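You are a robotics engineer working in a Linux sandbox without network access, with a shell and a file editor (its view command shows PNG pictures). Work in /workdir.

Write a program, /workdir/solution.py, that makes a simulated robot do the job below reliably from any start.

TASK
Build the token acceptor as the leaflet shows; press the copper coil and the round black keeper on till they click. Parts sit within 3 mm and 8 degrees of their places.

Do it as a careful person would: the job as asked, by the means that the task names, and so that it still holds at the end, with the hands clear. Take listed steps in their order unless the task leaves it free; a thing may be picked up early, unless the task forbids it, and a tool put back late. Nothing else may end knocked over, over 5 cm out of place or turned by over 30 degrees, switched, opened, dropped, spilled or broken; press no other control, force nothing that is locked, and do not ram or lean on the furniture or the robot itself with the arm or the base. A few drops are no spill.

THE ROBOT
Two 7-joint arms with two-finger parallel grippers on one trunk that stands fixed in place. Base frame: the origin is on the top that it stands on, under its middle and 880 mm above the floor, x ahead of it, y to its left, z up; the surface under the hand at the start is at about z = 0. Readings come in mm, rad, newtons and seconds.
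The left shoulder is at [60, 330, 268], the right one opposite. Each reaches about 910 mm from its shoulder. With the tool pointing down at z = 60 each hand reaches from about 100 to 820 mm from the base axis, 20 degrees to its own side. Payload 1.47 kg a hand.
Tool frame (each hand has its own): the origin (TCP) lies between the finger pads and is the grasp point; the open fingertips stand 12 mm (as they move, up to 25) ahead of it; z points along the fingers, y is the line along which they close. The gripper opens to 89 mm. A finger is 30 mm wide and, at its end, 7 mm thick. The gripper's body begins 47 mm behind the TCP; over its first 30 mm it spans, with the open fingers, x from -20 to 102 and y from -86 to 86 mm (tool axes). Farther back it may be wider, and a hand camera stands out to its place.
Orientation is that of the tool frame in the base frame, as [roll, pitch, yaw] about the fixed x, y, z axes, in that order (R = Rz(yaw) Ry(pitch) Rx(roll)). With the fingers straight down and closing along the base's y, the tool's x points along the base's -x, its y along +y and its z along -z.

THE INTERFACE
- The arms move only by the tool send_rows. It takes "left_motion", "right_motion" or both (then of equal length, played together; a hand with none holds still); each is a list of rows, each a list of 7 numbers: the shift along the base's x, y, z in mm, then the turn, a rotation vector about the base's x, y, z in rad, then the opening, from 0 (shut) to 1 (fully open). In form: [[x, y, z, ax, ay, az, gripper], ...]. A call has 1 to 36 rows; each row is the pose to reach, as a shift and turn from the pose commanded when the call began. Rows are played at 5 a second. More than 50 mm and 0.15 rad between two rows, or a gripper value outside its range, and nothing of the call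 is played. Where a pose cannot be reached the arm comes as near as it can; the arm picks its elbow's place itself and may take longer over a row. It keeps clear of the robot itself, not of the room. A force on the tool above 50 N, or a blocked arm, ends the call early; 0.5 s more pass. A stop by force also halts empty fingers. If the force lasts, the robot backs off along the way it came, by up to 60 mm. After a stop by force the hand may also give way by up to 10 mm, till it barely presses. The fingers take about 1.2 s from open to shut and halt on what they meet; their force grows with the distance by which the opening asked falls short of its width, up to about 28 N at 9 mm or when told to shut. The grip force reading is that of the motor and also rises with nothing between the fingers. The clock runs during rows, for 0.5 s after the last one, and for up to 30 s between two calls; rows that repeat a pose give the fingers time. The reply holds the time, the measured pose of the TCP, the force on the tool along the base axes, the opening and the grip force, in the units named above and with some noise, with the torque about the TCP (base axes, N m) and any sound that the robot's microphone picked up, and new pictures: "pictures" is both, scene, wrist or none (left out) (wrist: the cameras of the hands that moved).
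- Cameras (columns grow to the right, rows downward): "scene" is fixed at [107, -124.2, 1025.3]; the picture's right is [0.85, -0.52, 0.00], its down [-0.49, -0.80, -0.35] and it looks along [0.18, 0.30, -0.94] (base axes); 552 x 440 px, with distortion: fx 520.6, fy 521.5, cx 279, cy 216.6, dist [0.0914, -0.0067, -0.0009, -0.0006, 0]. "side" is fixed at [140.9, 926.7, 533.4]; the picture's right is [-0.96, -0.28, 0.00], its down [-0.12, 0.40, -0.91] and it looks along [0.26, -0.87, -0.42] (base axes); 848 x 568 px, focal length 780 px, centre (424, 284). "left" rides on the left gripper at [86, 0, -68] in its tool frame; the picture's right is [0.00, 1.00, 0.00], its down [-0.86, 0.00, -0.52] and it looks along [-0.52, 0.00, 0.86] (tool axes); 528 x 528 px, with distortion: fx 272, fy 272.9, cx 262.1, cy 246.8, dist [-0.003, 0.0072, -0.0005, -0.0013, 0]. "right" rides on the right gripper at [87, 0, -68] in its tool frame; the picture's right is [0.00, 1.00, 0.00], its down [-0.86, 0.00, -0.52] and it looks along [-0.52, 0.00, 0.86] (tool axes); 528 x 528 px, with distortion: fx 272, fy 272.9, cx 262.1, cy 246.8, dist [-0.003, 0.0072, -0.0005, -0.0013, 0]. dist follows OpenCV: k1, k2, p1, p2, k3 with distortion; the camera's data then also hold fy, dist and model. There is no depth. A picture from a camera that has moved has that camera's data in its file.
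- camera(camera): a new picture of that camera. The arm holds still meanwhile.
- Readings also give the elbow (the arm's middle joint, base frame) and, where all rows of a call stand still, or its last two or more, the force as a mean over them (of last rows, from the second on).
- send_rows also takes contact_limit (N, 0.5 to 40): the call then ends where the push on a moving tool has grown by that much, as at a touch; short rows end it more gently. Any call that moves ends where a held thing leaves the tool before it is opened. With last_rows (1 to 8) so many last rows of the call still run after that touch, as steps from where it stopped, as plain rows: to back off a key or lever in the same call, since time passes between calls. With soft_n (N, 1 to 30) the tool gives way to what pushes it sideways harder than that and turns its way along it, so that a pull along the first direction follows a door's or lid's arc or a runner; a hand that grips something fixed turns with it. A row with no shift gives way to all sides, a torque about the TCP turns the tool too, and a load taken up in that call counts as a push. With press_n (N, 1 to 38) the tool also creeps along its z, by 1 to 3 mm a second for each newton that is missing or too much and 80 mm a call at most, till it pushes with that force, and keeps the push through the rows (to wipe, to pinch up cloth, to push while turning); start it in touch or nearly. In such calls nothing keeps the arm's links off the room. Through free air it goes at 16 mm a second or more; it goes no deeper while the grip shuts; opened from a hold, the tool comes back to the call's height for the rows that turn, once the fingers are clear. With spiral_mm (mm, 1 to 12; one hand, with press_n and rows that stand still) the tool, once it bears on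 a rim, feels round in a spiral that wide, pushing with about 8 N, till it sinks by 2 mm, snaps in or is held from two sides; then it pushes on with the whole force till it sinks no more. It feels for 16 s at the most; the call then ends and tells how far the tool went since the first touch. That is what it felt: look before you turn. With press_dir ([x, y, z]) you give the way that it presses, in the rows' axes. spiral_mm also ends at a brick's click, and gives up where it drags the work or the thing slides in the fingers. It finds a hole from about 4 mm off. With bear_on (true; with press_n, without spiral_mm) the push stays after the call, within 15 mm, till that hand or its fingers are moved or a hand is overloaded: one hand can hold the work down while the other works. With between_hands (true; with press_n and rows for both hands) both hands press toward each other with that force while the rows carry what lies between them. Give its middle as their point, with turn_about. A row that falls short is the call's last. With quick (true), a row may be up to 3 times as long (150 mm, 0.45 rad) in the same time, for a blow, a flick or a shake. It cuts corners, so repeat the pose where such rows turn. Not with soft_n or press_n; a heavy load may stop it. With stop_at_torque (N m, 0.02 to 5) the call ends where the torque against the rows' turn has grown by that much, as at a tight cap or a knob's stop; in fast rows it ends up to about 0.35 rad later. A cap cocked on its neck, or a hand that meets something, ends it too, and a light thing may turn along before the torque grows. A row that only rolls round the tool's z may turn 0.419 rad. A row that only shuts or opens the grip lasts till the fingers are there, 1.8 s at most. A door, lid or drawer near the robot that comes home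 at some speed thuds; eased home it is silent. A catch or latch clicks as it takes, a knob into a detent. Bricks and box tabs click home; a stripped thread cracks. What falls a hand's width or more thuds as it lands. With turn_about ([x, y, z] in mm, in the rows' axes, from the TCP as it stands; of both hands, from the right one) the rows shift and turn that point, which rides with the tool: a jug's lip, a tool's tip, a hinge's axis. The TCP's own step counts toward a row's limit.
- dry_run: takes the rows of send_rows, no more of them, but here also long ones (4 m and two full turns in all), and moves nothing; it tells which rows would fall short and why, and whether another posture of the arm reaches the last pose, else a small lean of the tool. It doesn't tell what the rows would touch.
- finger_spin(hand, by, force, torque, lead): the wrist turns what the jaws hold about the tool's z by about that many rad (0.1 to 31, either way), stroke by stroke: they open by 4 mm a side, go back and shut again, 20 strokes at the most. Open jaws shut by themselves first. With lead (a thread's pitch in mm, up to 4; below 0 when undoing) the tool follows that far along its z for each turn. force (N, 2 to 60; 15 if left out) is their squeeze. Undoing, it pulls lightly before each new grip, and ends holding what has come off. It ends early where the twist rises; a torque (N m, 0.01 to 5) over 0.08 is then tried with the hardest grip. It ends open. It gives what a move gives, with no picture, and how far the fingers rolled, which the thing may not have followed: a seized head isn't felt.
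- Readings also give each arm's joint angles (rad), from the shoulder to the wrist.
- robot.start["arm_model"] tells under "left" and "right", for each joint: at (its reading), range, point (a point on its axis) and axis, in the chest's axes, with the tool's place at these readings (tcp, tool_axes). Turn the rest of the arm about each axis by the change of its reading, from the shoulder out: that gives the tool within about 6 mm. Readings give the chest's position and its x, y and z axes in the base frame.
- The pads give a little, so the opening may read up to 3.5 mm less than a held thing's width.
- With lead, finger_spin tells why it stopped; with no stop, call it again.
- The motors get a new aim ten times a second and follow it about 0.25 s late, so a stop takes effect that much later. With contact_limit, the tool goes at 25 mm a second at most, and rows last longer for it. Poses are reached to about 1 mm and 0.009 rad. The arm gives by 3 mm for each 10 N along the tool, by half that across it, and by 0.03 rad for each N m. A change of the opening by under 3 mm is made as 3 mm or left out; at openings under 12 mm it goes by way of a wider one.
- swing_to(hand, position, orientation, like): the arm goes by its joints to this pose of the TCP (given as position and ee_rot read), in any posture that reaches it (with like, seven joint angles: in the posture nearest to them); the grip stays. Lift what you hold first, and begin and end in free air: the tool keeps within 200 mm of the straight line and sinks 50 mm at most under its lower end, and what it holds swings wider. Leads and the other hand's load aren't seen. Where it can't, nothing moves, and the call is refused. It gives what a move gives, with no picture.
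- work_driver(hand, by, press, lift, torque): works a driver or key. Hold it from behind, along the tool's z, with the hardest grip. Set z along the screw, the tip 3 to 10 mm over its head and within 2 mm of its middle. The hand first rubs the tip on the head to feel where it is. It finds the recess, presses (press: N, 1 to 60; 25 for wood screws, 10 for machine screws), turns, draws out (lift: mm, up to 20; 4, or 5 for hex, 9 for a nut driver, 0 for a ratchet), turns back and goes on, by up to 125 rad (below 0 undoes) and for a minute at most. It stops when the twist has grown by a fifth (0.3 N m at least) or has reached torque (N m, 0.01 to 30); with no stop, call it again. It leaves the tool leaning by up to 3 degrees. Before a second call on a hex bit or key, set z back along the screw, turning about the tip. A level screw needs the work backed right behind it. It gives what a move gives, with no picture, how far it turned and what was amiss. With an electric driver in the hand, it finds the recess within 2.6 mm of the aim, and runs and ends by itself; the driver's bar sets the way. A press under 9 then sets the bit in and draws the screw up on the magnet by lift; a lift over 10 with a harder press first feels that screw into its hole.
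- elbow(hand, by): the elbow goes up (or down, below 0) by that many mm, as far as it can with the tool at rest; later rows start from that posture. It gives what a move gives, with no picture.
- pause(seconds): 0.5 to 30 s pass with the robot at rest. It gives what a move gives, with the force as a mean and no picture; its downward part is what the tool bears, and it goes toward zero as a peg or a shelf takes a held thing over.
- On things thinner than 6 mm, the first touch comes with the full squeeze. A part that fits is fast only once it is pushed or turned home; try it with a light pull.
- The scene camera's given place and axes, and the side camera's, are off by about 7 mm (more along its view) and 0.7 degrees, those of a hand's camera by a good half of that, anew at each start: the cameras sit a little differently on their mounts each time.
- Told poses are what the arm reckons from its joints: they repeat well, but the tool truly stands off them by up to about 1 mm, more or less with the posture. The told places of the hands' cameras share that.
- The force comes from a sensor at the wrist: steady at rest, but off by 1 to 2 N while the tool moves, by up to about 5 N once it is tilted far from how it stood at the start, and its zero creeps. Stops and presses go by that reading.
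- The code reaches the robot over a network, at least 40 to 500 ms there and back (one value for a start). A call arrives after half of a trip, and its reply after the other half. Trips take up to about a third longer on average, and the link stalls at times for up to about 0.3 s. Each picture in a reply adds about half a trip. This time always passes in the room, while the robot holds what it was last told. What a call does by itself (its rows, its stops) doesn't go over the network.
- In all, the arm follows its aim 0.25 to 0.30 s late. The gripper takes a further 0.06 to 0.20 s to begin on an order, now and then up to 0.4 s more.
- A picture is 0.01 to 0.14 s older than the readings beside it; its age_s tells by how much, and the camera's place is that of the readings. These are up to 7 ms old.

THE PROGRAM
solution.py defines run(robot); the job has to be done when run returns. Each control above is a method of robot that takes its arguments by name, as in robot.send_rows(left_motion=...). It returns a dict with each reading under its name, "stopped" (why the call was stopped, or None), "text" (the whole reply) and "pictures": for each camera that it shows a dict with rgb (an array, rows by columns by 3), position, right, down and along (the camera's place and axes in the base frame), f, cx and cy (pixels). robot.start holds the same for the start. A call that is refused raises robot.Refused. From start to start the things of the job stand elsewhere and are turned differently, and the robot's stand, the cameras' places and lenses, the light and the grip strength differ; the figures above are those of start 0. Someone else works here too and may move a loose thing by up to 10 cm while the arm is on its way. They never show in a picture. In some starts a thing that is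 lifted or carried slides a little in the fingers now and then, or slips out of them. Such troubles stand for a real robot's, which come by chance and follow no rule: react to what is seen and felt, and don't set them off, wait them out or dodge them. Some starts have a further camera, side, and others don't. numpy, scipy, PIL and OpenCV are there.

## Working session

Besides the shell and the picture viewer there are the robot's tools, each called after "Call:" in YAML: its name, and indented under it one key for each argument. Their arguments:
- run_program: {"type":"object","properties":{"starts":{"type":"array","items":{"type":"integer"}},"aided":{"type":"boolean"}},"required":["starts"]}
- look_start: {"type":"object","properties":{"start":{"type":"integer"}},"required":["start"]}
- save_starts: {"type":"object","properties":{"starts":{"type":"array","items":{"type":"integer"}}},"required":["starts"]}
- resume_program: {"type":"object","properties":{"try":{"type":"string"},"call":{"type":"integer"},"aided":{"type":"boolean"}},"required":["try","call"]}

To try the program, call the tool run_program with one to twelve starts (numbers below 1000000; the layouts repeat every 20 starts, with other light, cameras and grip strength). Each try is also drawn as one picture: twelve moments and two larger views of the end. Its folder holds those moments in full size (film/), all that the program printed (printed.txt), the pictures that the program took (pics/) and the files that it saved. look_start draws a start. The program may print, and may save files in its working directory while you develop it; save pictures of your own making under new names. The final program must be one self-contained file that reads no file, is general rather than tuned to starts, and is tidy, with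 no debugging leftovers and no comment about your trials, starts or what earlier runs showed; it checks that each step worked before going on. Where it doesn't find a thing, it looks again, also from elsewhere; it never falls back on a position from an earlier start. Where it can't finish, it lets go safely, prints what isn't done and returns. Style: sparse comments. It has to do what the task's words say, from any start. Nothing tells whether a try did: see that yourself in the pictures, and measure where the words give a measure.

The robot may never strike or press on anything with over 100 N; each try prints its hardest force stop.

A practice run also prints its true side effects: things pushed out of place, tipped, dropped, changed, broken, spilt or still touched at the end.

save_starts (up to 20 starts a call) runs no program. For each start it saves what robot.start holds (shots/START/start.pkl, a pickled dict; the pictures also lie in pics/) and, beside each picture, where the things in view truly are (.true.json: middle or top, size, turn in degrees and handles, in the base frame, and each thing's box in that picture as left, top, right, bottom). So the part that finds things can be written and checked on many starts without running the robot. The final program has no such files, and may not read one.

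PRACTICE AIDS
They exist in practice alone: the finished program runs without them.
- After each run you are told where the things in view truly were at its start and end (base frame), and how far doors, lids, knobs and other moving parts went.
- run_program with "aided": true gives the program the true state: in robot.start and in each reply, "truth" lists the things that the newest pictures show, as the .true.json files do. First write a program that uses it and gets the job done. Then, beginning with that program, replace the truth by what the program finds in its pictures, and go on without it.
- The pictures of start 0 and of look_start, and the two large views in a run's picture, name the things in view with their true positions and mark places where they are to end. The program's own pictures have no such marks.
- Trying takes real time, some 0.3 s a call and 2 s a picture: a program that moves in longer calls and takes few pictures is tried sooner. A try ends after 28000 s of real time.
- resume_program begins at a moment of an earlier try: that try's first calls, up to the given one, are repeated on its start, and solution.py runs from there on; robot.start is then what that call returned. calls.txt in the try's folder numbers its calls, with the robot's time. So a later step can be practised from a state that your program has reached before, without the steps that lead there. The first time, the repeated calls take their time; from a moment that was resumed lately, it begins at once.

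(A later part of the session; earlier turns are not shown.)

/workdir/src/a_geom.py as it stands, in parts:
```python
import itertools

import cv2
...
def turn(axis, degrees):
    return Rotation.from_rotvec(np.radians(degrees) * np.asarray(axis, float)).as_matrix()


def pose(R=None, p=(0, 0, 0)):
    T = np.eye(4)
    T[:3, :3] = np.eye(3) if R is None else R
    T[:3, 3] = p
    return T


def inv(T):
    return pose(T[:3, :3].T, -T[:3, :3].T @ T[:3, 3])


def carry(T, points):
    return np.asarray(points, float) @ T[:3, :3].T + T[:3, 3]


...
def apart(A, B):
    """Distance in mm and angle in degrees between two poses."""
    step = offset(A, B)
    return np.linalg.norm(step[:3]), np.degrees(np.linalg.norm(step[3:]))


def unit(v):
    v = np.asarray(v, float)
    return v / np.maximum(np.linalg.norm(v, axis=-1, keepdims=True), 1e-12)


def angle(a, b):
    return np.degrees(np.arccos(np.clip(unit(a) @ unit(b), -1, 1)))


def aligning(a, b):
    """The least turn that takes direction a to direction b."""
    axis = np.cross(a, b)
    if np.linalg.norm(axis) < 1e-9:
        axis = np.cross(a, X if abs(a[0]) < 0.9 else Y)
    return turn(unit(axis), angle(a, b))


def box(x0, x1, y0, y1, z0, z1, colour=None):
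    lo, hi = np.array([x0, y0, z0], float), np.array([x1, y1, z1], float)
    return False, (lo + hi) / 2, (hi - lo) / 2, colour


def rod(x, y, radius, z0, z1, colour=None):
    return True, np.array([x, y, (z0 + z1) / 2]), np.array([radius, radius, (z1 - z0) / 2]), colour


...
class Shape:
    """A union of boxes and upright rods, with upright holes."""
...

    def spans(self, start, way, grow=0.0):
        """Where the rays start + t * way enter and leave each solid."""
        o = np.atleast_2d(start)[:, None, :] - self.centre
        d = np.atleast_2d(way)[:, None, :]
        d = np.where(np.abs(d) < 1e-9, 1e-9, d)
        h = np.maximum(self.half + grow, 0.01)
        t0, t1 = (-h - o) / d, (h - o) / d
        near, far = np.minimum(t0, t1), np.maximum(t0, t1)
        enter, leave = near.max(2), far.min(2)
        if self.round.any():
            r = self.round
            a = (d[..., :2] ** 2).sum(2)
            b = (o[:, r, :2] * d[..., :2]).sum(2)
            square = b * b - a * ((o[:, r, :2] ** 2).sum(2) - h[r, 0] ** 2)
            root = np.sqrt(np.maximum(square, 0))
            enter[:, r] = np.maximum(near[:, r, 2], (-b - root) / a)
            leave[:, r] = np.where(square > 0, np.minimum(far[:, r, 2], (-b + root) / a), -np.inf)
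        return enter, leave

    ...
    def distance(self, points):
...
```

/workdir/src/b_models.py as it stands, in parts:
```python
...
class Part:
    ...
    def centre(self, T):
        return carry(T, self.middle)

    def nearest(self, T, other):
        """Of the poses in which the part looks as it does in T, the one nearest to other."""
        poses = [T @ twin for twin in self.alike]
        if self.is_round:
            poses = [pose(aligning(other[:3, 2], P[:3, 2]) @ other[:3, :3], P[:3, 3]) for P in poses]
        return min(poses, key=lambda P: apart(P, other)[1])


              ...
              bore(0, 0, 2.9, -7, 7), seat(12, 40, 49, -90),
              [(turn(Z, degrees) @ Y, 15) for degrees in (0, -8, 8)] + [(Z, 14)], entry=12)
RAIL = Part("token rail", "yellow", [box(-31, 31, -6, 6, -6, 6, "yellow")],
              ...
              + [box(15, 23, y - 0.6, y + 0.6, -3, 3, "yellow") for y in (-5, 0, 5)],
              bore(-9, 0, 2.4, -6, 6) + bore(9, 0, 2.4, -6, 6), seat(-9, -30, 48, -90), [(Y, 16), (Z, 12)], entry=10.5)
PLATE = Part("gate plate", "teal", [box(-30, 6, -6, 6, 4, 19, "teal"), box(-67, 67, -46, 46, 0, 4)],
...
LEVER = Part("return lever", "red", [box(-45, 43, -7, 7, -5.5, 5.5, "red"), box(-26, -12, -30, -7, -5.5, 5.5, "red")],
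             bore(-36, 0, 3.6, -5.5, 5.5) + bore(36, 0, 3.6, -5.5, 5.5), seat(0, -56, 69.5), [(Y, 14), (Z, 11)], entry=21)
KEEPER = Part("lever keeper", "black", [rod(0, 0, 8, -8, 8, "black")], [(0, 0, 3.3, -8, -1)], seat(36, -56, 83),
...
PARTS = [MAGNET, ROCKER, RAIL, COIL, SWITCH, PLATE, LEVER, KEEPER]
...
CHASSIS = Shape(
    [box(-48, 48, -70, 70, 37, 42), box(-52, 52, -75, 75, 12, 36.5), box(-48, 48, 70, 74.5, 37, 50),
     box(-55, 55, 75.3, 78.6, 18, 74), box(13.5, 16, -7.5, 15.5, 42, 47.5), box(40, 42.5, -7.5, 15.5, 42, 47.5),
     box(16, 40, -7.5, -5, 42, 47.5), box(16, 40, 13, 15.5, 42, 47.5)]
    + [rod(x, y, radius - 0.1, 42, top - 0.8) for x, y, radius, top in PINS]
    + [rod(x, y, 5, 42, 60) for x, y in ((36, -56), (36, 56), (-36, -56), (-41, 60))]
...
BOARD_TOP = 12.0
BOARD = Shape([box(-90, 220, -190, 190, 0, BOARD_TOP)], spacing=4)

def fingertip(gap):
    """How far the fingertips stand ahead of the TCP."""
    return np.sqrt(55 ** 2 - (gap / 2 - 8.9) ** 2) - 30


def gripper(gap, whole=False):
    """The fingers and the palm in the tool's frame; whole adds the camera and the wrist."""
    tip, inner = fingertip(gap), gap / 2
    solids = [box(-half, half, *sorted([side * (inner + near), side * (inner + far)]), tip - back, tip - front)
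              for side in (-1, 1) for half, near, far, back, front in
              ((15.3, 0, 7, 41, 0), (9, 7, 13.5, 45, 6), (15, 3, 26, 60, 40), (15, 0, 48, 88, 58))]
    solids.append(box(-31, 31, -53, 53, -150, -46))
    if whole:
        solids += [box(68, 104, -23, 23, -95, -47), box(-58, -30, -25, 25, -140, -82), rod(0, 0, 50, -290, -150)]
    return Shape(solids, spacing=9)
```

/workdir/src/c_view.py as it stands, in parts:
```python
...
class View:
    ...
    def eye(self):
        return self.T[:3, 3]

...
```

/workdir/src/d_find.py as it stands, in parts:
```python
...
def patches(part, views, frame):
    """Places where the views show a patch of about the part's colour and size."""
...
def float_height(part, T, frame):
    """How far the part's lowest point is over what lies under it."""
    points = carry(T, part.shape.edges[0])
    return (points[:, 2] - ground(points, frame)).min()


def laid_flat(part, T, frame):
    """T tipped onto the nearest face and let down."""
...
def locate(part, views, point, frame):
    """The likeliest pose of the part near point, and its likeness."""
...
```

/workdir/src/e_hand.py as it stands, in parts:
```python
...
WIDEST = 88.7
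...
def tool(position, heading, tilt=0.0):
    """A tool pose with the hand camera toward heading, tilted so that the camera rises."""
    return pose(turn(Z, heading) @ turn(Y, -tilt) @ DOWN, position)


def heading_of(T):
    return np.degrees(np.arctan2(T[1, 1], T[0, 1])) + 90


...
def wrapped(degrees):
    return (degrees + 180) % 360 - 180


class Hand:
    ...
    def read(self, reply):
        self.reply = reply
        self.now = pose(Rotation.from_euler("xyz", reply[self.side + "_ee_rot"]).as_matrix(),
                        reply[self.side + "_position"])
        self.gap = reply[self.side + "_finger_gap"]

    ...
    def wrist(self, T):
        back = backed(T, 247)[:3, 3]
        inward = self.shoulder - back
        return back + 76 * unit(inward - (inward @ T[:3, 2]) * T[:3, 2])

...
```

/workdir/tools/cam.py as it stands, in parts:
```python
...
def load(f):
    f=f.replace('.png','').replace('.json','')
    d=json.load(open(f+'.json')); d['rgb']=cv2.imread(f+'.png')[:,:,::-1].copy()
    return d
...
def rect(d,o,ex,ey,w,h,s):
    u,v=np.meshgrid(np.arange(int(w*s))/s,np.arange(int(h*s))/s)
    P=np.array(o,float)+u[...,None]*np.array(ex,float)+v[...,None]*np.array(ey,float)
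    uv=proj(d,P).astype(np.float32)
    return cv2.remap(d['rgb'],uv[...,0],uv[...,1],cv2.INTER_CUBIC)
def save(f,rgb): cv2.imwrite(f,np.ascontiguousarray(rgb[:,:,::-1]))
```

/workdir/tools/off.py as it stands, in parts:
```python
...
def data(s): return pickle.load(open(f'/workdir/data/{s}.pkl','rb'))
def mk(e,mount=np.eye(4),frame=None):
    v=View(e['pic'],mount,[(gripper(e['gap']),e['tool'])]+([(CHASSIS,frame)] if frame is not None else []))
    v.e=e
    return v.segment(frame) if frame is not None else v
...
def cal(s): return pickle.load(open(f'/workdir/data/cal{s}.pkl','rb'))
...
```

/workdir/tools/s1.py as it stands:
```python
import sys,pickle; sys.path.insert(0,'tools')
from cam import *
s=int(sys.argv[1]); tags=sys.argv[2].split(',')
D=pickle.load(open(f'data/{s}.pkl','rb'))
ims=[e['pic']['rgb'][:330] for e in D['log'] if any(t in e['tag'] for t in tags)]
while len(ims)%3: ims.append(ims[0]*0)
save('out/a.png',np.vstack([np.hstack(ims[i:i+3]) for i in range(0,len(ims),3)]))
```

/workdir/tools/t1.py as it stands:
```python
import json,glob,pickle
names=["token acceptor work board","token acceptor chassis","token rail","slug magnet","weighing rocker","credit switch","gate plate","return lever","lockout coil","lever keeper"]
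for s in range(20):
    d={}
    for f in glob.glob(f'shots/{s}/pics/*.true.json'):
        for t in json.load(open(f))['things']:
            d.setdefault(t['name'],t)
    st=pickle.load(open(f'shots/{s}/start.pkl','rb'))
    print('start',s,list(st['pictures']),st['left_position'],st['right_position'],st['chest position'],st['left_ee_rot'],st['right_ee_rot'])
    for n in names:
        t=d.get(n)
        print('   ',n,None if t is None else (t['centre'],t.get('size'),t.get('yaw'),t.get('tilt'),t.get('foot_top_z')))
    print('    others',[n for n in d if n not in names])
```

```bash
cd /workdir && cat >> src/d_find.py <<'EOF'


def overlap(part, T, other, other_pose):
    return other.shape.distance(carry(inv(other_pose), [part.centre(T)]))[0] < 4


def identify(parts, views, frame, least=0.45):
    """Where the views show these parts; a patch goes to the part that fits it best."""
    fits = [(*locate(part, views, point, frame), part) for part in parts for point in patches(part, views, frame)[:12]]
    found = {}
    for score, T, part in sorted(fits, key=lambda fit: -fit[0]):
        if score > least and part not in found and not any(overlap(part, T, *other) for other in found.items()):
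            found[part] = T
    identify.fits = fits
    return found
EOF
cat > tools/u4.py <<'EOF'
from off import *
for s in map(int,sys.argv[1:]):
    D=data(s); c=cal(s); F=c['left'][1]; P=pickle.load(open(f'data/poses{s}.pkl','rb'))
    V=[mk(e,c[e['side']][0],F) for e in D['log'] if e['tag'] in('survey','calib')]
    t=time.time(); found=identify(PARTS,V,F); out=''
    for part in PARTS:
        ref=P[part.name]
        good=max([f[0] for f in identify.fits if f[2] is part and f[1] is not None and np.linalg.norm(part.centre(f[1])-part.centre(ref))<6]+[0])
        bad=max([f[0] for f in identify.fits if f[2] is part and f[1] is not None and np.linalg.norm(part.centre(f[1])-part.centre(ref))>=6]+[0])
        d,a=apart(part.nearest(found[part],ref),ref) if part in found else (99,99)
        out+=' | %s %.2f/%.2f%s'%(part.name.split()[1][:3],good,bad,'' if d<2.5 and a<8 else ' !%.0f,%.0f'%(d,a))
    print(s,len(identify.fits),'%.0fs'%(time.time()-t),out,flush=True)
EOF
export OMP_NUM_THREADS=1 OPENBLAS_NUM_THREADS=1; (python3 tools/u4.py $(seq 0 9) > out/l0.txt 2>&1 & python3 tools/u4.py $(seq 10 19) > out/l1.txt 2>&1; wait); cat out/l0.txt out/l1.txt
```

```text
0 47 31s  | mag 0.78/0.57 | roc 0.94/0.43 | rai 0.85/0.38 | coi 0.96/0.55 | swi 0.73/0.00 | pla 0.69/0.00 | lev 0.91/0.00 | kee 0.59/0.66
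1 49 32s  | mag 0.67/0.50 | roc 0.81/0.39 | rai 0.94/0.29 | coi 0.99/0.39 | swi 0.78/0.00 !0,180 | pla 0.79/0.00 | lev 0.80/0.25 | kee 0.74/0.47
2 49 32s  | mag 0.76/0.41 | roc 0.73/0.35 | rai 0.88/0.33 | coi 0.85/0.46 | swi 0.99/0.00 | pla 0.73/0.00 | lev 0.85/0.00 | kee 0.70/0.66
3 47 28s  | mag 0.74/0.45 | roc 0.87/0.41 | rai 0.87/0.48 | coi 0.96/0.50 | swi 0.80/0.00 | pla 0.74/0.00 | lev 0.95/0.48 | kee 0.62/0.49
4 52 34s  | mag 0.72/0.51 | roc 0.96/0.53 | rai 0.98/0.39 | coi 1.02/0.42 | swi 0.96/0.00 | pla 0.76/0.00 | lev 0.87/0.20 | kee 0.79/0.49
5 47 27s  | mag 0.67/0.45 | roc 0.84/0.39 | rai 0.84/0.31 | coi 0.94/0.50 | swi 0.95/0.00 | pla 0.74/0.00 | lev 0.81/0.00 | kee 0.70/0.54
6 47 32s  | mag 0.79/0.47 | roc 0.90/0.38 | rai 0.91/0.41 | coi 0.95/0.43 | swi 0.89/0.00 | pla 0.73/0.00 | lev 0.92/0.00 | kee 0.79/0.57
7 47 30s  | mag 0.88/0.43 | roc 0.94/0.36 | rai 0.93/0.32 | coi 0.87/0.57 | swi 0.89/0.00 | pla 0.78/0.00 | lev 0.84/0.35 | kee 0.73/0.65
8 46 26s  | mag 0.70/0.43 | roc 0.81/0.39 | rai 0.83/0.31 | coi 0.88/0.46 | swi 0.72/0.17 !2,9 | pla 0.65/0.00 | lev 0.76/0.00 | kee 0.59/0.45
9 46 25s  | mag 0.75/0.48 | roc 0.93/0.43 | rai 0.95/0.34 | coi 0.90/0.50 | swi 0.90/0.00 | pla 0.73/0.00 | lev 0.89/0.00 | kee 0.69/0.53
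10 42 27s  | mag 0.85/0.46 | roc 0.93/0.52 | rai 0.87/0.27 | coi 0.91/0.55 | swi 0.96/0.00 | pla 0.78/0.00 | lev 0.95/0.70 | kee 0.71/0.60
11 39 27s  | mag 0.66/0.46 | roc 0.95/0.42 | rai 0.99/0.37 | coi 0.81/0.46 | swi 0.88/0.00 | pla 0.75/0.00 | lev 0.92/0.00 | kee 0.65/0.59
12 45 26s  | mag 0.73/0.40 | roc 0.97/0.44 | rai 0.98/0.32 | coi 0.69/0.43 | swi 0.97/0.00 | pla 0.73/0.00 | lev 0.98/0.00 | kee 0.68/0.47
13 51 31s  | mag 0.76/0.42 | roc 0.95/0.44 | rai 0.93/0.27 | coi 0.84/0.40 | swi 0.90/0.00 | pla 0.79/0.00 | lev 0.82/0.00 | kee 0.60/0.68
14 51 34s  | mag 0.69/0.46 | roc 0.83/0.42 | rai 0.89/0.43 | coi 0.93/0.45 | swi 0.92/0.00 | pla 0.72/0.00 | lev 0.83/0.00 | kee 0.80/0.47
15 51 31s  | mag 0.78/0.56 | roc 0.97/0.51 | rai 0.99/0.32 | coi 0.85/0.42 | swi 1.03/0.00 | pla 0.77/0.00 | lev 0.82/0.39 | kee 0.74/0.65
16 48 30s  | mag 0.74/0.44 | roc 0.65/0.39 !2,18 | rai 0.94/0.27 | coi 0.90/0.34 | swi 0.91/0.00 | pla 0.75/0.00 | lev 0.74/0.00 | kee 0.63/0.46
17 42 27s  | mag 0.81/0.39 | roc 0.87/0.42 | rai 0.85/0.28 | coi 0.79/0.49 | swi 0.87/0.00 | pla 0.70/0.00 | lev 0.80/0.00 | kee 0.57/0.59
18 44 26s  | mag 0.63/0.50 | roc 0.82/0.43 | rai 0.93/0.38 !3,1 | coi 0.95/0.33 | swi 0.81/0.00 | pla 0.68/0.00 | lev 0.79/0.00 | kee 0.69/0.49
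19 47 29s  | mag 0.73/0.47 | roc 0.83/0.42 | rai 0.87/0.28 | coi 0.89/0.51 | swi 0.95/0.00 | pla 0.71/0.00 | lev 0.90/0.00 | kee 0.68/0.52
```

```bash
cd /workdir && python3 - <<'EOF'
import pickle
D=pickle.load(open('data/6.pkl','rb'))
for s in ('left','right'):
    m=D['start']['arm_model'][s]; print(s,m['range'],m['point'],m['axis'],m['at'])
print(D['start']['text'][:600])
EOF
cat tools/fk.py; python3 tools/t1.py | grep -v others | awk '/^start/{s=$2} /\(\[(4[5-9][0-9]|1[3-6][0-9])\./{print s,$0}' | cut -c1-130; tail -12 runs/007_start5/printed.txt | cut -c1-400; ls runs/007_start5
```

```text
left [[-3.05433, 3.05433], [-2.02458, 2.05949], [-3.05433, 3.05433], [-0.05236, 3.15905], [-3.05433, 3.05433], [-1.65806, 3.10669], [-3.05433, 3.05433]] [[60.0, 330.0, 0.0], [60.0, 330.0, 0.0], [-82.5, 490.5, 199.5], [-46.4, 477.9, 235.4], [247.4, 286.2, 251.9], [247.4, 286.2, 251.9], [308.4, 241.2, 154.8]] [[0.0, 0.0, -1.0], [0.7478, 0.664, 0.0], [0.4864, -0.5477, -0.6807], [0.538, 0.8016, -0.2607], [-0.7927, 0.5863, 0.1671], [0.5949, 0.8038, 0.0019], [0.0, -0.0024, 1.0]] [0.84474, -0.82205, -0.36373, 2.533, -0.26948, 1.40429, -2.50245]
right [[-3.05433, 3.05433], [-2.02458, 2.05949], [-3.05433, 3.05433], [-0.05236, 3.15905], [-3.05433, 3.05433], [-1.65806, 3.10669], [-3.05433, 3.05433]] [[60.0, -330.0, 0.0], [60.0, -330.0, 0.0], [-14.5, -394.5, 276.0], [19.8, -358.8, 293.6], [262.1, -110.1, 345.4], [262.1, -110.1, 345.4], [315.5, -56.0, 248.3]] [[0.0, 0.0, 1.0], [-0.6544, 0.7562, 0.0], [-0.2543, -0.2201, 0.9418], [-0.713, 0.7006, -0.0288], [0.7004, 0.7098, -0.0743], [-0.7118, 0.7024, 0.0], [-0.0003, -0.0003, -1.0]] [0.71332, -0.34296, 0.08587, 1.98706, 0.02897, 1.49679, -2.34991]
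t: 0.0
left_position: [308.3, 241.7, 272.9]
left_ee_rot: [3.14, 0.0, -3.14]
left_ft_force: [0.0, 0.0, 0.0]
left_ft_torque: [0.0, 0.0, 0.0]
left_finger_gap: 88.8
left_grip_force: 0.0
left_joint angles: [0.845, -0.822, -0.363, 2.532, -0.269, 1.405, -2.503]
left_elbow: [-46.8, 478.1, 503.0]
right_position: [315.6, -55.9, 366.5]
right_ee_rot: [-3.141, 0.0, 3.141]
right_ft_force: [0.0, 0.0, 0.0]
right_ft_torque: [0.0, 0.0, 0.0]
right_finger_gap: 88.8
right_grip_force: 0.0
right_joint angles: [0.714, -0.344, 0.086, 1.986, 0.03, 1.497, -2.349]
right_elbow: [20.2, -358.9, 562.0]
chest position: [0.2, 
import sys,pickle; sys.path.insert(0,'/workdir/src')
from a_geom import *
S=pickle.load(open('/workdir/shots/0/start.pkl','rb'))
def fk(side,q):
    m=S['arm_model'][side]; T=np.eye(4); pts=[]
    for a,p,q0,qq in zip(m['axis'],m['point'],m['at'],q):
        pts.append(carry(T,p)+[0,0,268]); R=turn(unit(a),np.degrees(qq-q0)); T=T@pose(R,np.array(p)-R@p)
    return np.array(pts),carry(T,m['tcp'])+[0,0,268],T[:3,:3]@np.array(m['tool_axes']).T
if __name__=='__main__':
  for q in ([-1.361, 0.25, 1.888, 2.48, -0.346, 0.771, 1.045],[-0.621, 0.433, 1.445, 2.182, -0.534, 0.979, -0.344],[-0.384, 0.185, 1.159, 2.196, -0.22, 0.88, 0.949],[-0.557, 0.417, 1.365, 2.145, -0.503, 0.969, -0.417],[-1.133, 0.644, 1.705, 2.435, -0.794, 0.979, -0.187]):
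    p,t,_=fk('right',q); print(np.round(p[[3,4,6]]).tolist(),np.round(t))
0     token rail ([147.0, 31.0, 14.0], [62.0, 12.0, 12.0], 153.0, 15, [0.0, 27.0])
0     slug magnet ([145.0, -89.0, 8.0], [16.0, 22.0, 16.0], -8.0, 0, [0.0, 16.0])
1     slug magnet ([149.0, 9.0, 8.0], [16.0, 22.0, 16.0], 142.0, 0, [0.0, 16.0])
2     token rail ([154.0, -224.0, 14.0], [62.0, 12.0, 12.0], -129.0, 20, [0.0, 28.0])
4     token rail ([141.0, 18.0, 12.0], [62.0, 12.0, 12.0], 136.0, 14, [0.0, 25.0])
5     token rail ([157.0, -256.0, 16.0], [62.0, 12.0, 12.0], -9.0, 18, [0.0, 31.0])
5     slug magnet ([150.0, -165.0, 8.0], [16.0, 22.0, 16.0], 62.0, 90, [0.0, 16.0])
6     token rail ([147.0, 69.0, 13.0], [62.0, 12.0, 12.0], -133.0, 16, [0.0, 26.0])
6     slug magnet ([146.0, -154.0, 11.0], [16.0, 22.0, 16.0], 80.0, 90, [0.0, 22.0])
7     token rail ([152.0, 125.0, 14.0], [62.0, 12.0, 12.0], -141.0, 17, [0.0, 28.0])
7     slug magnet ([145.0, -196.0, 8.0], [16.0, 22.0, 16.0], 150.0, 0, [0.0, 16.0])
7     lever keeper ([465.0, 120.0, 20.0], [16.0, 16.0, 16.0], 78.0, 0, [12.0, 28.0])
8     token rail ([140.0, -154.0, 6.0], [62.0, 12.0, 12.0], -52.0, 0, [0.0, 12.0])
8     slug magnet ([155.0, -234.0, 11.0], [16.0, 22.0, 16.0], 91.0, 90, [0.0, 22.0])
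9     token rail ([167.0, 161.0, 18.0], [62.0, 12.0, 12.0], 66.0, 0, [12.0, 24.0])
9     credit switch ([450.0, -26.0, 18.0], [38.0, 19.0, 12.0], -162.0, 0, [12.0, 24.0])
11     token rail ([167.0, -257.0, 18.0], [62.0, 12.0, 12.0], 54.0, 0, [12.0, 24.0])
11     credit switch ([456.0, -130.0, 18.0], [38.0, 19.0, 12.0], 24.0, 0, [12.0, 24.0])
12     slug magnet ([152.0, -117.0, 8.0], [16.0, 22.0, 16.0], -169.0, 90, [0.0, 16.0])
14     token rail ([158.0, 122.0, 6.0], [62.0, 12.0, 12.0], 54.0, 0, [0.0, 12.0])
15     token rail ([146.0, 166.0, 6.0], [62.0, 12.0, 12.0], 101.0, 90, [0.0, 12.0])
17     lever keeper ([471.0, -29.0, 20.0], [16.0, 16.0, 16.0], 94.0, 0, [12.0, 28.0])
18     token rail ([152.0, -5.0, 14.0], [62.0, 12.0, 12.0], 55.0, 20, [0.0, 27.0])
19     token rail ([149.0, -94.0, 14.0], [62.0, 12.0, 12.0], 155.0, 15, [0.0, 28.0])
  File "solution.py", line 20, in run
    h.travel(tool([x,by+140*h.sign,z],0)); snap(h,'survey')
                                           ~~~~^^^^^^^^^^^^
  File "solution.py", line 14, in snap
    r=robot.camera(camera=h.side); note(r); h.read(r)
                                            ~~~~~~^^^
  File "/workdir/src/e_hand.py", line 48, in read
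    self.now = pose(Rotation.from_euler("xyz", reply[self.side + "_ee_rot"]).as_matrix(),
                                               ~~~~~^^^^^^^^^^^^^^^^^^^^^^^
KeyError: 'left_ee_rot'
calls.txt
film
film.png
pics
printed.txt
solution.py
```

```bash
cd /workdir && python3 - <<'EOF'
import json,glob,pickle
import numpy as np
A={}
for s in range(20):
    d={}
    for f in glob.glob(f'shots/{s}/pics/*.true.json'):
        for t in json.load(open(f))['things']: d.setdefault(t['name'],t)
    by=d['token acceptor work board']['centre'][1]
    for n,t in d.items():
        if 'centre' in t and t['centre'][2]<300 and not any(k in n for k in('token r','slug','rocker','credit','gate','lever','coil')):
            A.setdefault(n,set()).add((tuple(np.round(np.array(t['centre'])-[0,by,0]).tolist()),tuple(t.get('size',[])),t.get('yaw')))
for n,v in A.items(): print(n,len(v),list(v)[:2])
EOF
python3 tools/s1.py 17 keeper,surv
```

```text
token acceptor chassis 1 [((255.0, 2.0, 49.0), (154.0, 110.0, 73.0), -90.0)]
token acceptor work board 1 [((320.0, 0.0, 6.0), (380.0, 310.0, 12.0), -90.0)]
token acceptor leaflet 11 [((594.0, 168.0, 133.0), (420.0, 193.0, 265.0), -89.0), ((601.0, 203.0, 133.0), (420.0, 193.0, 265.0), -90.0)]
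counter zero key 1 [((492.0, -208.0, 33.0), (), None)]
token counter weighing pan 1 [((570.0, -190.0, 85.0), (), None)]
token counter switch 1 [((485.0, -243.0, 29.0), (), None)]
print key 1 [((502.0, -490.0, 98.0), (), None)]
sealer time dial 1 [((526.0, 510.0, 27.0), (), None)]
```

View /workdir/out/a.png

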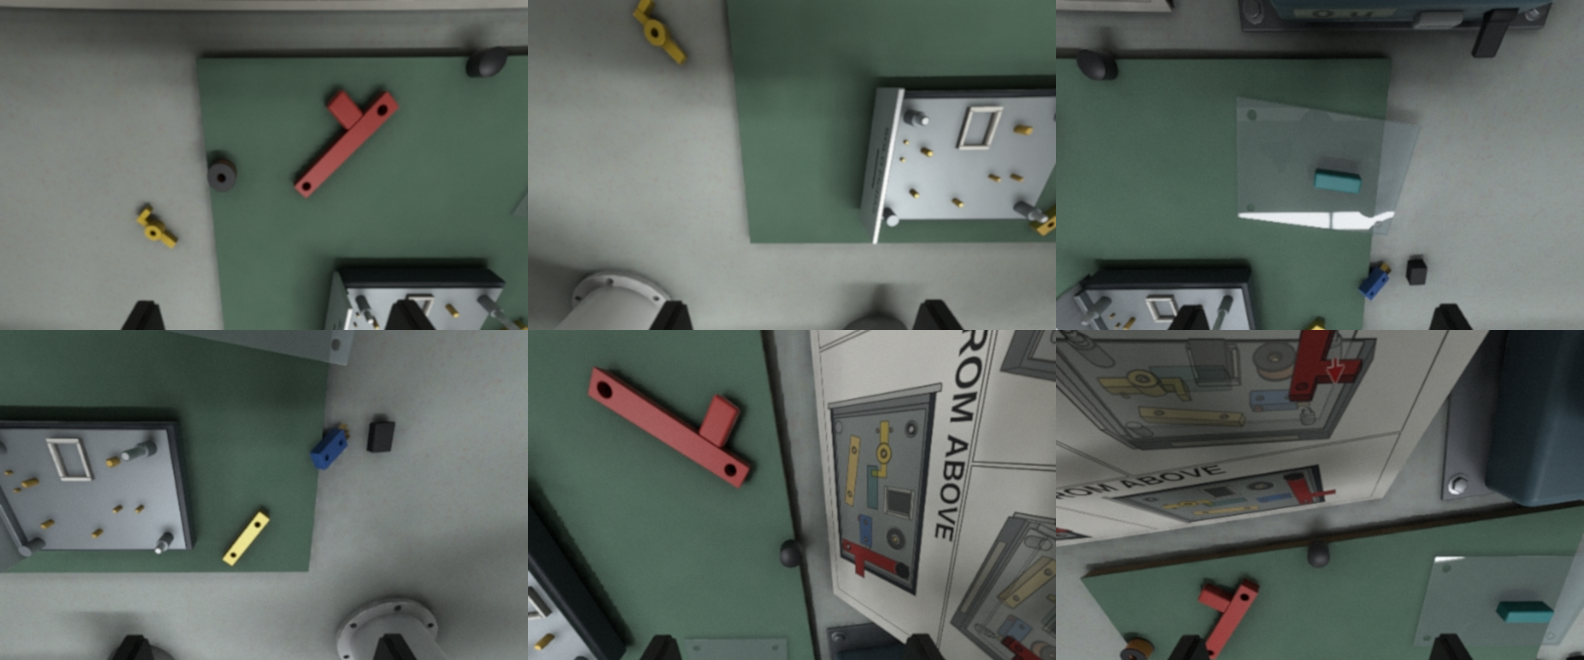

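View /workdir/start0/pics/000_side.png

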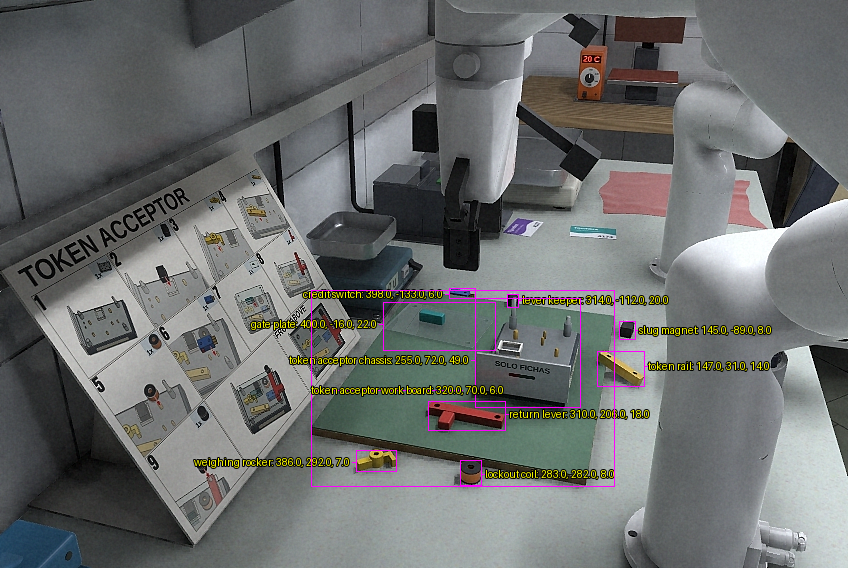

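```bash
cd /workdir && python3 - <<'EOF'
s=open('/workdir/src/b_models.py').read()
s=s.replace('''

def fingertip(gap):''','''BACKDROP = Shape([box(236 + 8 * k, 400, -600, 600, 0, 11.5 * (k + 1)) for k in range(16)]
                 + [box(240, 400, -600, -65, 0, 120), box(221, 400, -600, -185, 0, 48), box(160, 400, -600, -390, 0, 160)],
                 spacing=50)
FEET = Shape([rod(60, 330, 68, 0, 260), rod(60, -330, 68, 0, 260), rod(0, 0, 60, 0, 30), rod(0, 0, 35, 0, 400)], spacing=50)


def fingertip(gap):''')
s=s.replace("[(turn(Z, degrees) @ Y, 15) for degrees in (0, -8, 8)] + [(Z, 14)], entry=12)","[(turn(Z, degrees) @ Y, 15) for degrees in (0, -8, 8)] + [(Z, 14), (X, 40)], entry=12)")
s=s.replace("[(Y, 16), (Z, 12)], entry=10.5)","[(Y, 16), (Z, 12), (X, 38)], entry=10.5)")
s=s.replace("[(Y, 14), (Z, 11)], entry=21)","[(Y, 14), (Z, 11), (Y, 37)], entry=21)")
s=s.replace("def gripper(gap, whole=False):","@functools.lru_cache(200)\ndef gripper(gap, whole=False):")
open('/workdir/src/b_models.py','w').write(s)
s=open('/workdir/src/a_geom.py').read()
s=s.replace("import itertools\n","import functools\nimport itertools\n")
s=s.replace('''    def spans(self''','''    @functools.cached_property
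    def skin(self):
        """Points all over the solids, closer together on thin ones, and their normals."""
        points, normals = [], []
        for c, h in zip(self.centre, self.half):
            pitch = np.clip(0.55 * h.min(), 2, 7 if h.min() < 40 else 14)
            for k, side in itertools.product(range(3), (-1, 1)):
                lines = [[side * h[k]] if j == k else np.linspace(-h[j], h[j], int(2 * h[j] / pitch) + 2) for j in range(3)]
                face = c + np.stack(np.meshgrid(*lines), -1).reshape(-1, 3)
                points.append(face)
                normals.append(np.tile(side * np.eye(3)[k], (len(face), 1)))
        return np.vstack(points), np.vstack(normals)

    def spans(self''')
open('/workdir/src/a_geom.py','w').write(s)
EOF
cat > src/f_plan.py <<'EOF'
from d_find import *
from e_hand import *


# ---------------------------------------------------------------- choosing how to take a part and where to put it

NEVER = 1e3
RELEASE = 5.0


class Relief:
    """A height map of things (shape, pose), a cell to the millimetre, for finding room for the hand."""

    CORNER, CELLS = np.array([-200.0, -800.0]), np.array([1000, 1600])

    def __init__(self, things):
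        self.top = np.zeros(self.CELLS, np.float32)
        hulls = [carry(T, hull) for shape, T in things for hull in shape.hulls]
        for hull in sorted(hulls, key=lambda hull: hull[:, 2].max()):
            outline = cv2.convexHull(np.round((hull[:, :2] - self.CORNER)[:, ::-1] * 16).astype(np.int32))
            cv2.fillConvexPoly(self.top, outline, float(hull[:, 2].max()), shift=4)
        self.levels = [(cv2.dilate(self.top, cv2.getStructuringElement(cv2.MORPH_ELLIPSE, (2 * side + 1,) * 2)) + over, cost)
                       for side, over, cost in ((0, 0.8, NEVER), (1, 1.4, 3.0), (3, 2.0, 1.2), (7, 2.0, 0.4))]

    def cells(self, points):
        index = np.clip(np.round(points[..., :2] - self.CORNER).astype(int), 0, self.CELLS - 1)
        return index[..., 0] * self.CELLS[1] + index[..., 1]

    def crowding(self, R, positions, *gaps):
        """The cost of the hand's nearness to things, for each position of the TCP."""
        points = positions[:, None] + np.vstack([underside(R, gap) for gap in gaps])
        cells = self.cells(points)
        return sum(cost * (points[..., 2] < level.ravel()[cells]).any(1) for level, cost in self.levels)

    def level_spots(self, points, radius):
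        """Those of the points with bare level ground all around, put down on it."""
        window = np.ones((2 * int(radius) + 1,) * 2, np.uint8)
        high, low = (spread(self.top, window).ravel()[self.cells(points)] for spread in (cv2.dilate, cv2.erode))
        return np.c_[points[:, :2], high][(high - low < 0.5) & (high < BOARD_TOP + 0.5)]


def underside(R, gap):
    points, normals = gripper(gap, True).skin
    return points[normals @ R[2] < -0.005] @ R.T


def pad_places(part, R, width):
    """Where the pads may close on the part with the tool turned by R in the part's frame: TCPs and costs."""
    extent = (part.shape.corners - part.middle) @ R
    x = np.arange(np.floor(extent[:, 0].min()), extent[:, 0].max() + 1)
    z = np.arange(np.floor(extent[:, 2].min()), extent[:, 2].max() + 1, 0.5)
    x, z = (grid.ravel() for grid in np.meshgrid(x, z))
    enter, leave = part.shape.spans(part.middle + np.outer(x, R[:, 0]) + np.outer(z, R[:, 2]), R[:, 1])
    met = enter < leave
    solid = met.any(1)
    x, z = x[solid], z[solid]
    near, far = np.where(met, enter, np.inf).min(1)[solid], np.where(met, leave, -np.inf).max(1)[solid]
    reach = min(25.0, np.abs(x).max() + 9)
    along, tip = (grid.ravel() for grid in np.meshgrid(np.arange(-12, 13) * 2.0, np.arange(z.min() + 4.5, z.max() + 3, 1.0)))
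    along, tip = along[np.abs(along) <= reach], tip[np.abs(along) <= reach]
    beside, beyond = np.abs(x - along[:, None]), z - tip[:, None]
    swept = (beside < 16.5) & (beyond < 1.8)
    low, high = np.where(swept, near, 1e3).min(1), np.where(swept, far, -1e3).max(1)
    touch = (beside < 14.5) & (beyond < -0.9) & (near < low[:, None] + 0.7) & (far > high[:, None] - 0.7)
    count = np.maximum(touch.sum(1), 1)
    mean_x, mean_z = touch @ x / count, touch @ z / count
    spread_x, spread_z = (np.sqrt(np.maximum(touch @ v ** 2 / count - mean ** 2, 0.01)) for v, mean in ((x, mean_x), (z, mean_z)))
    cost = ((3.2 / np.hypot(spread_x, spread_z)) ** 2 + (2.2 / spread_z) ** 2 + (np.hypot(mean_x, mean_z) / 10) ** 2
            + ((mean_x - along) / 10) ** 2)
    good = (np.abs(high - low - width) < 0.8) & (count > 12) & (cost < 9)
    return part.middle + np.c_[along, (low + high) / 2, tip - fingertip(width)][good] @ R.T, cost[good]


def strain(hand, T):
    """The cost of a tool pose to the arm."""
    twist, fold, lean = abs(hand.twist(T)), hand.fold(T), angle(T[:3, 2], -Z)
    if twist > 148 or fold < 98:
        return NEVER
    return (twist / 105) ** 4 + (max(0.0, 140 - fold) / 16) ** 2 + (lean / 25) ** 2


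def off_upright(part, R):
    return min(angle(R @ twin[:3, 2], Z) for twin in part.alike)


class Plan:
    """A way to take a part: the tool's pose at the pick, the part's pose in the tool, the tool's pose at letting go."""

    def __init__(self, cost, hand, pick, held, width, gap, release, final):
        self.cost, self.hand, self.pick, self.held = cost, hand, pick, held
        self.width, self.gap, self.release, self.final = width, gap, release, final


class Planner:
    def __init__(self, part, T, frame, relief, hands):
        if part.is_round and angle(T[:3, 2], Z) % 177 > 3:
            side = unit(np.cross(Z, T[:3, 2]))
            T = pose(np.c_[np.cross(side, T[:3, 2]), side, T[:3, 2]], T[:3, 3])
        self.part, self.T, self.frame, self.relief, self.hands = part, T, frame, relief, hands
        self.picks = list(self._picks())

    def _picks(self):
        """Tool turns that reach the part, each with its TCPs, their costs and the openings to come with."""
        part, T = self.part, self.T
        for (axis, width), sign in itertools.product(part.grips, (1, -1)):
            closing = sign * T[:3, :3] @ axis
            if abs(closing[2]) > 0.62:
                continue
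            down = unit(closing[2] * closing - Z)
            level = np.c_[np.cross(closing, down), closing, down]
            up = -level.T @ max((T[:3, :3] @ twin[:3, 2] for twin in part.alike), key=lambda way: way[2])
            square = np.degrees(np.arctan2(up[0], up[2]))
            tilts = [square] if abs(square) < 42 else []
            for tilt in tilts + [tilt for tilt in (0, -12, -24, 12, 24) if not tilts or abs(tilt - square) > 5]:
                R = level @ turn(Y, tilt)
                if min(strain(hand, pose(R, part.centre(T) - 20 * R[:, 2])) for hand in self.hands) >= NEVER:
                    continue
                places, costs = pad_places(part, T[:3, :3].T @ R, width)
                order = np.argsort(costs)[:70]
                places, costs = carry(T, places[order]), costs[order]
                if not len(places):
                    continue
                gaps = np.minimum(width + np.array([15, 9, 5]), WIDEST)
                room = np.array([self.relief.crowding(R, places, width, gap) + extra for gap, extra in zip(gaps, (0, 0.7, 2.5))])
                costs = costs + room.min(0) + self.relief.crowding(R, places - 22 * R[:, 2], gaps[0]) * (down @ R[:, 2] < 0.99)
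                if costs.min() < NEVER:
                    good = costs < NEVER
                    yield R, places[good], costs[good], width, gaps[room.argmin(0)][good]

    def _seats(self):
        seated = self.frame @ self.part.place
        yaws = range(0, 360, 15) if self.part.is_round else [0]
        return [seated @ pose(turn(Z, yaw)) @ twin for yaw in yaws for twin in self.part.alike]

    def direct(self):
        """Plans that take the part to its place."""
        plans = []
        for R, places, costs, width, gaps in self.picks:
            for goal in self._seats():
                motion = goal @ inv(self.T)
                turned, ends = motion[:3, :3] @ R, carry(motion, places)
                lean = angle(turned[:, 2], -Z)
                best = costs.argmin()
                efforts = [strain(hand, pose(R, places[best])) + strain(hand, pose(turned, ends[best])) + extra
                           for hand, extra in self.hands.items()] if lean < 27 else [NEVER]
                if min(efforts) >= NEVER:
                    continue
                total = costs + self.relief.crowding(turned, ends, width + RELEASE) + (lean / 9) ** 2
                n = total.argmin()
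                pick = pose(R, places[n])
                plans += [Plan(total[n] + effort, hand, pick, inv(pick) @ self.T, width, gaps[n], motion @ pick, True)
                          for hand, effort in zip(self.hands, efforts) if total[n] + effort < NEVER]
        return sorted(plans, key=lambda plan: plan.cost)

    def _outlook(self, hand, R, spot):
        """The cost of the work that is left when the part is let go at spot, turned by R."""
        part, bearing = self.part, hand.bearing(spot)
        off = off_upright(part, R)
        if off < 36:
            seated = self.frame @ part.place
            wanted = pose(turn(Z, bearing - hand.bearing(seated[:3, 3])) @ seated[:3, :3])
            return (off / 18) ** 2 + (apart(part.nearest(pose(R), wanted), wanted)[1] / 110) ** 2
        if off > 126:
            return 40.0
        ways = [R @ twin[:3, 2] for twin in part.alike if abs((R @ twin[:3, 2])[2]) < 0.6]
        aside = min((abs(wrapped(np.degrees(np.arctan2(way[1], way[0])) - bearing)) for way in ways), default=180)
        return 20 + ((off - 90) / 18) ** 2 + (aside / 80) ** 2

    def _releases(self, hand, R, held):
        """Tool turns for putting the part down, as (twist, tilt): as it lay, levelled, or tipped over."""
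        flat = turn(Z, -heading_of(pose(R))) @ R
        turns = [(twist, flat) for twist in range(-120, 121, 30)] if off_upright(self.part, R @ held) > 8 else []
        if off_upright(self.part, R @ held) < 45:
            up = max((R @ held @ twin[:3, 2] for twin in self.part.alike), key=lambda way: way[2])
            levelled = aligning(up, Z) @ R
            turns = [(twist, turn(Z, -heading_of(pose(levelled))) @ levelled) for twist in range(-120, 121, 30)]
        else:
            turns += [(-hand.sign * twist, tool((0, 0, 0), 0, tilt)[:3, :3]) for twist in (90, 65, 110) for tilt in (44, 52, 59)]
        return turns

    def aside(self):
        """Plans that put the part down on a free spot, turned so that it is easier to take."""
        part, options = self.part, []
        grid = np.stack(np.meshgrid(np.arange(-70, 150, 15), np.arange(-300, 301, 15), [0]), -1).reshape(-1, 3)
        extent = np.linalg.norm(part.shape.corners - part.middle, axis=1).max()
        spots = np.vstack([np.c_[found, np.full(len(found), cost)] for margin, cost in ((30, 0), (16, 1.5), (3, 5))
                           for found in [self.relief.level_spots(carry(self.frame, grid), extent + margin)]])
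        for (R, places, costs, width, gaps), (hand, extra) in itertools.product(self.picks, self.hands.items()):
            effort = strain(hand, pose(R, places[costs.argmin()])) + extra
            if effort >= NEVER:
                continue
            held = R.T @ self.T[:3, :3]
            outline = (carry(self.T, part.shape.corners)[None] - places[:, None]) @ R
            for twist, level in self._releases(hand, R, held):
                lowest = (outline @ level[2]).min(1)
                drop = np.maximum(0, lowest - underside(level, width)[:, 2].min() + 2.2)
                total = costs + (drop / 3) ** 2
                n = total.argmin()
                outlook = self._outlook(hand, turn(Z, twist) @ level @ held, hand.shoulder + X)
                options.append((total[n] + effort + outlook + (twist / 130) ** 2 + max(0, angle(level[:, 2], -Z) - 44) / 12,
                                hand, pose(R, places[n]), width, gaps[n], twist, level, drop[n] - lowest[n]))
        plans = []
        for cost, hand, pick, width, gap, twist, level, height in sorted(options, key=lambda option: option[0])[:14]:
            reach = np.linalg.norm(spots[:, :2] - hand.shoulder[:2], axis=1)
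            costs = spots[:, 3] + ((reach - 340) / 70) ** 2 + np.linalg.norm(spots[:, :2] - pick[:2, 3], axis=1) / 400
            held, found = inv(pick) @ self.T, []
            for n in np.argsort(costs)[:60]:
                R = turn(Z, hand.bearing(spots[n]) + twist) @ level
                release = pose(R, spots[n, :3] - R @ part.centre(held) * [1, 1, 0] + height * Z)
                room = self.relief.crowding(R, release[None, :3, 3], width, min(width + 14, WIDEST))[0]
                if room < NEVER and hand.fold(release) > 150 and hand.wrist(release)[0] < 420:
                    found.append(Plan(cost + costs[n] + room, hand, pick, held, width, gap, release, False))
            plans += sorted(found, key=lambda plan: plan.cost)[:2]
        return sorted(plans, key=lambda plan: plan.cost)
EOF
cat > tools/u5.py <<'EOF'
from off import *
from f_plan import *
class Fake:
    def __init__(s,st): s.start=st
for s in map(int,sys.argv[1:]):
    D=data(s); F=cal(s)['left'][1]; P=pickle.load(open(f'data/poses{s}.pkl','rb'))
    L,R=Hand(Fake(D['start']),'left'),Hand(Fake(D['start']),'right')
    for i,part in enumerate(PARTS):
        T=P[part.name]
        for step in range(4):
            t=time.time()
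            things=[(BOARD,F),(CHASSIS,F),(BACKDROP,F),(FEET,np.eye(4))]+[(p.shape,F@p.place) for p in PARTS[:i]]+[(p.shape,P[p.name]) for p in PARTS[i+1:]]
            hands={L:0,R:4} if T[1,3]>0 else {R:0,L:4}
            pl=Planner(part,T,F,Relief(things),hands); plans=pl.direct()
            if not plans or plans[0].cost>14: plans=sorted(plans+pl.aside(),key=lambda p:p.cost+(0 if p.final else 8))
            if not plans: print(s,part.name,'NO PLAN',T[:3,3]); break
            p=plans[0]; h=p.hand; G=inv(p.held); tip=carry(G,[0,0,fingertip(p.width)])
            print(s,'%-7s'%part.name.split()[1],'F' if p.final else 'ASIDE','%.1f'%p.cost,h.side[0]+('!' if hands[h] else ''),'w%d g%d'%(p.width,p.gap),'tip',tip.round(1),'pick tw%d lean%d fold%d'%(h.twist(p.pick),angle(p.pick[:3,2],-Z),h.fold(p.pick)),'rel tw%d lean%d'%(h.twist(p.release),angle(p.release[:3,2],-Z)),'' if p.final else (p.release[:3,3].round(),'off%d'%off_upright(part,(p.release@p.held)[:3,:3]),'drop%.1f'%float_height(part,p.release@p.held,F)),'%.1fs'%(time.time()-t),flush=True)
            if p.final: break
            T=laid_flat(part,p.release@p.held,F)
EOF
export OMP_NUM_THREADS=1 OPENBLAS_NUM_THREADS=1; python3 tools/u5.py 6 14
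```

```text
6 magnet  ASIDE 9.2 r w16 g31 tip [-3.   2.7  0. ] pick tw-71 lean12 fold143 rel tw67 lean43 (array([ 309., -131.,   43.]), 'off33', 'drop4.0') 0.8s
6 magnet  ASIDE 0.8 r w22 g37 tip [ 0.   5.5 -0. ] pick tw-25 lean0 fold250 rel tw30 lean0 (array([ 304., -115.,   39.]), 'off0', 'drop0.0') 0.8s
6 magnet  ASIDE 0.8 r w22 g37 tip [-0.   5.5 -0. ] pick tw30 lean0 fold250 rel tw30 lean0 (array([ 304., -115.,   39.]), 'off0', 'drop0.0') 0.8s
6 magnet  ASIDE 0.8 r w22 g37 tip [ 0.   5.5 -0. ] pick tw30 lean0 fold250 rel tw30 lean0 (array([ 304., -115.,   39.]), 'off0', 'drop0.0') 0.8s
6 rocker  ASIDE 1.7 l w15 g30 tip [-2.1  0.3 -4.9] pick tw37 lean0 fold167 rel tw-30 lean0 (array([349., 157.,  39.]), 'off0', 'drop0.1') 1.4s
6 rocker  ASIDE 1.5 l w15 g30 tip [-2.1  0.3 -4.9] pick tw-30 lean0 fold260 rel tw-30 lean0 (array([349., 157.,  39.]), 'off0', 'drop0.1') 1.3s
6 rocker  ASIDE 1.5 l w15 g30 tip [-2.1  0.3 -4.9] pick tw-30 lean0 fold260 rel tw-30 lean0 (array([349., 157.,  39.]), 'off0', 'drop0.1') 1.3s
6 rocker  ASIDE 1.5 l w15 g30 tip [-2.1  0.3 -4.9] pick tw-30 lean0 fold260 rel tw-30 lean0 (array([349., 157.,  39.]), 'off0', 'drop0.1') 1.2s
6 rail    F 4.3 l w12 g27 tip [ 6.   0.  -2.5] pick tw116 lean15 fold184 rel tw-41 lean0  1.1s
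6 coil    F 1.8 l w22 g37 tip [ 0.  0. -5.] pick tw-71 lean0 fold221 rel tw-33 lean0  3.1s
6 switch  F 6.3 r w16 g31 tip [12.   0.   0.6] pick tw65 lean24 fold207 rel tw30 lean5  1.2s
6 plate   F 0.6 r w12 g27 tip [-12.    0.    6.5] pick tw48 lean0 fold370 rel tw28 lean0  0.5s
6 lever   F 2.8 l w14 g29 tip [ 5.3  0.  -3. ] pick tw-86 lean0 fold346 rel tw61 lean0  0.7s
6 keeper  F 1.2 r w16 g31 tip [-0.  -2.  -5.5] pick tw56 lean0 fold170 rel tw53 lean0  3.1s
14 magnet  ASIDE 2.3 r w22 g37 tip [-0.   4.  -5.5] pick tw-84 lean0 fold203 rel tw30 lean0 (array([ 374., -367.,   27.]), 'off0', 'drop0.0') 0.7s
14 magnet  ASIDE 0.9 r w22 g37 tip [ 0.   0.  -5.5] pick tw29 lean0 fold244 rel tw29 lean0 (array([ 378., -365.,   27.]), 'off0', 'drop0.0') 0.7s
14 magnet  ASIDE 0.9 r w22 g37 tip [ 0.  -0.  -5.5] pick tw29 lean0 fold244 rel tw29 lean0 (array([ 378., -365.,   27.]), 'off0', 'drop0.0') 0.7s
14 magnet  ASIDE 0.9 r w22 g37 tip [ 0.  -0.  -5.5] pick tw29 lean0 fold244 rel tw29 lean0 (array([ 378., -365.,   27.]), 'off0', 'drop0.0') 0.7s
14 rocker  ASIDE 1.9 l w15 g30 tip [-4.1  0.6 -4.9] pick tw-41 lean0 fold206 rel tw-30 lean0 (array([231.,  59.,  39.]), 'off0', 'drop0.1') 1.2s
14 rocker  ASIDE 1.5 l w15 g30 tip [-2.1  0.3 -4.9] pick tw-30 lean0 fold246 rel tw-30 lean0 (array([231.,  57.,  39.]), 'off0', 'drop0.1') 1.2s
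14 rocker  ASIDE 1.5 l w15 g30 tip [-2.1  0.3 -4.9] pick tw-30 lean0 fold246 rel tw-30 lean0 (array([231.,  57.,  39.]), 'off0', 'drop0.1') 1.2s
14 rocker  ASIDE 1.5 l w15 g30 tip [-2.1  0.3 -4.9] pick tw-30 lean0 fold246 rel tw-30 lean0 (array([231.,  57.,  39.]), 'off0', 'drop0.1') 1.2s
14 rail    F 2.3 l w62 g77 tip [ 0.  -2.  -2.5] pick tw28 lean0 fold155 rel tw53 lean0  0.5s
14 coil    F 1.6 l w22 g37 tip [ 0.  0. -5.] pick tw0 lean0 fold275 rel tw-27 lean0  3.1s
14 switch  F 4.8 r w38 g53 tip [ 4.   2.  -3.5] pick tw74 lean0 fold205 rel tw-49 lean0  0.5s
14 plate   F 0.8 r w12 g27 tip [-12.    0.    6.5] pick tw70 lean0 fold316 rel tw36 lean0  0.5s
14 lever   F 2.9 l w14 g29 tip [ 5.3  0.  -3. ] pick tw-30 lean9 fold265 rel tw66 lean0  1.2s
14 keeper  ASIDE 26.9 r w16 g31 tip [-5.7 -5.7  5.5] pick tw-49 lean0 fold217 rel tw66 lean59 (array([ 388., -332.,   28.]), 'off121', 'drop0.3') 3.0s
14 keeper  ASIDE 7.2 r w16 g31 tip [ 4.5 -0.   8. ] pick tw63 lean0 fold261 rel tw67 lean59 (array([ 388., -333.,   28.]), 'off30', 'drop-0.0') 2.4s
14 keeper  F 1.2 r w16 g31 tip [-1.9  0.5 -5.5] pick tw50 lean0 fold256 rel tw64 lean0  3.5s
```

```bash
cd /workdir && python3 - <<'EOF'
import sys,glob; sys.path.insert(0,'tools')
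from cam import *
ims=[]
for s in (14,15,0,9):
    fs=sorted(glob.glob(f'shots/{s}/pics/*_scene.png')); d=load(fs[0])
    im=rect(d,(700,800,0),(0,-1,0),(-1,0,0),1600,850,0.5)
    for y in range(-700,701,100): cv2.putText(im,str(y),(int((800-y)/2)-12,12),0,0.35,(255,255,0))
    for x in range(0,701,100): cv2.putText(im,str(x),(2,int((700-x)/2)),0,0.35,(255,255,0))
    ims.append(im)
side=[cv2.resize(load(f)['rgb'],(800,536)) for s in (14,15,3,5,7,9,11,12) for f in glob.glob(f'shots/{s}/pics/*_side.png')][:2]
save('out/a.png',np.vstack([np.hstack(ims[:2]),np.hstack(side)]))
EOF
```

```text
(no output)
```

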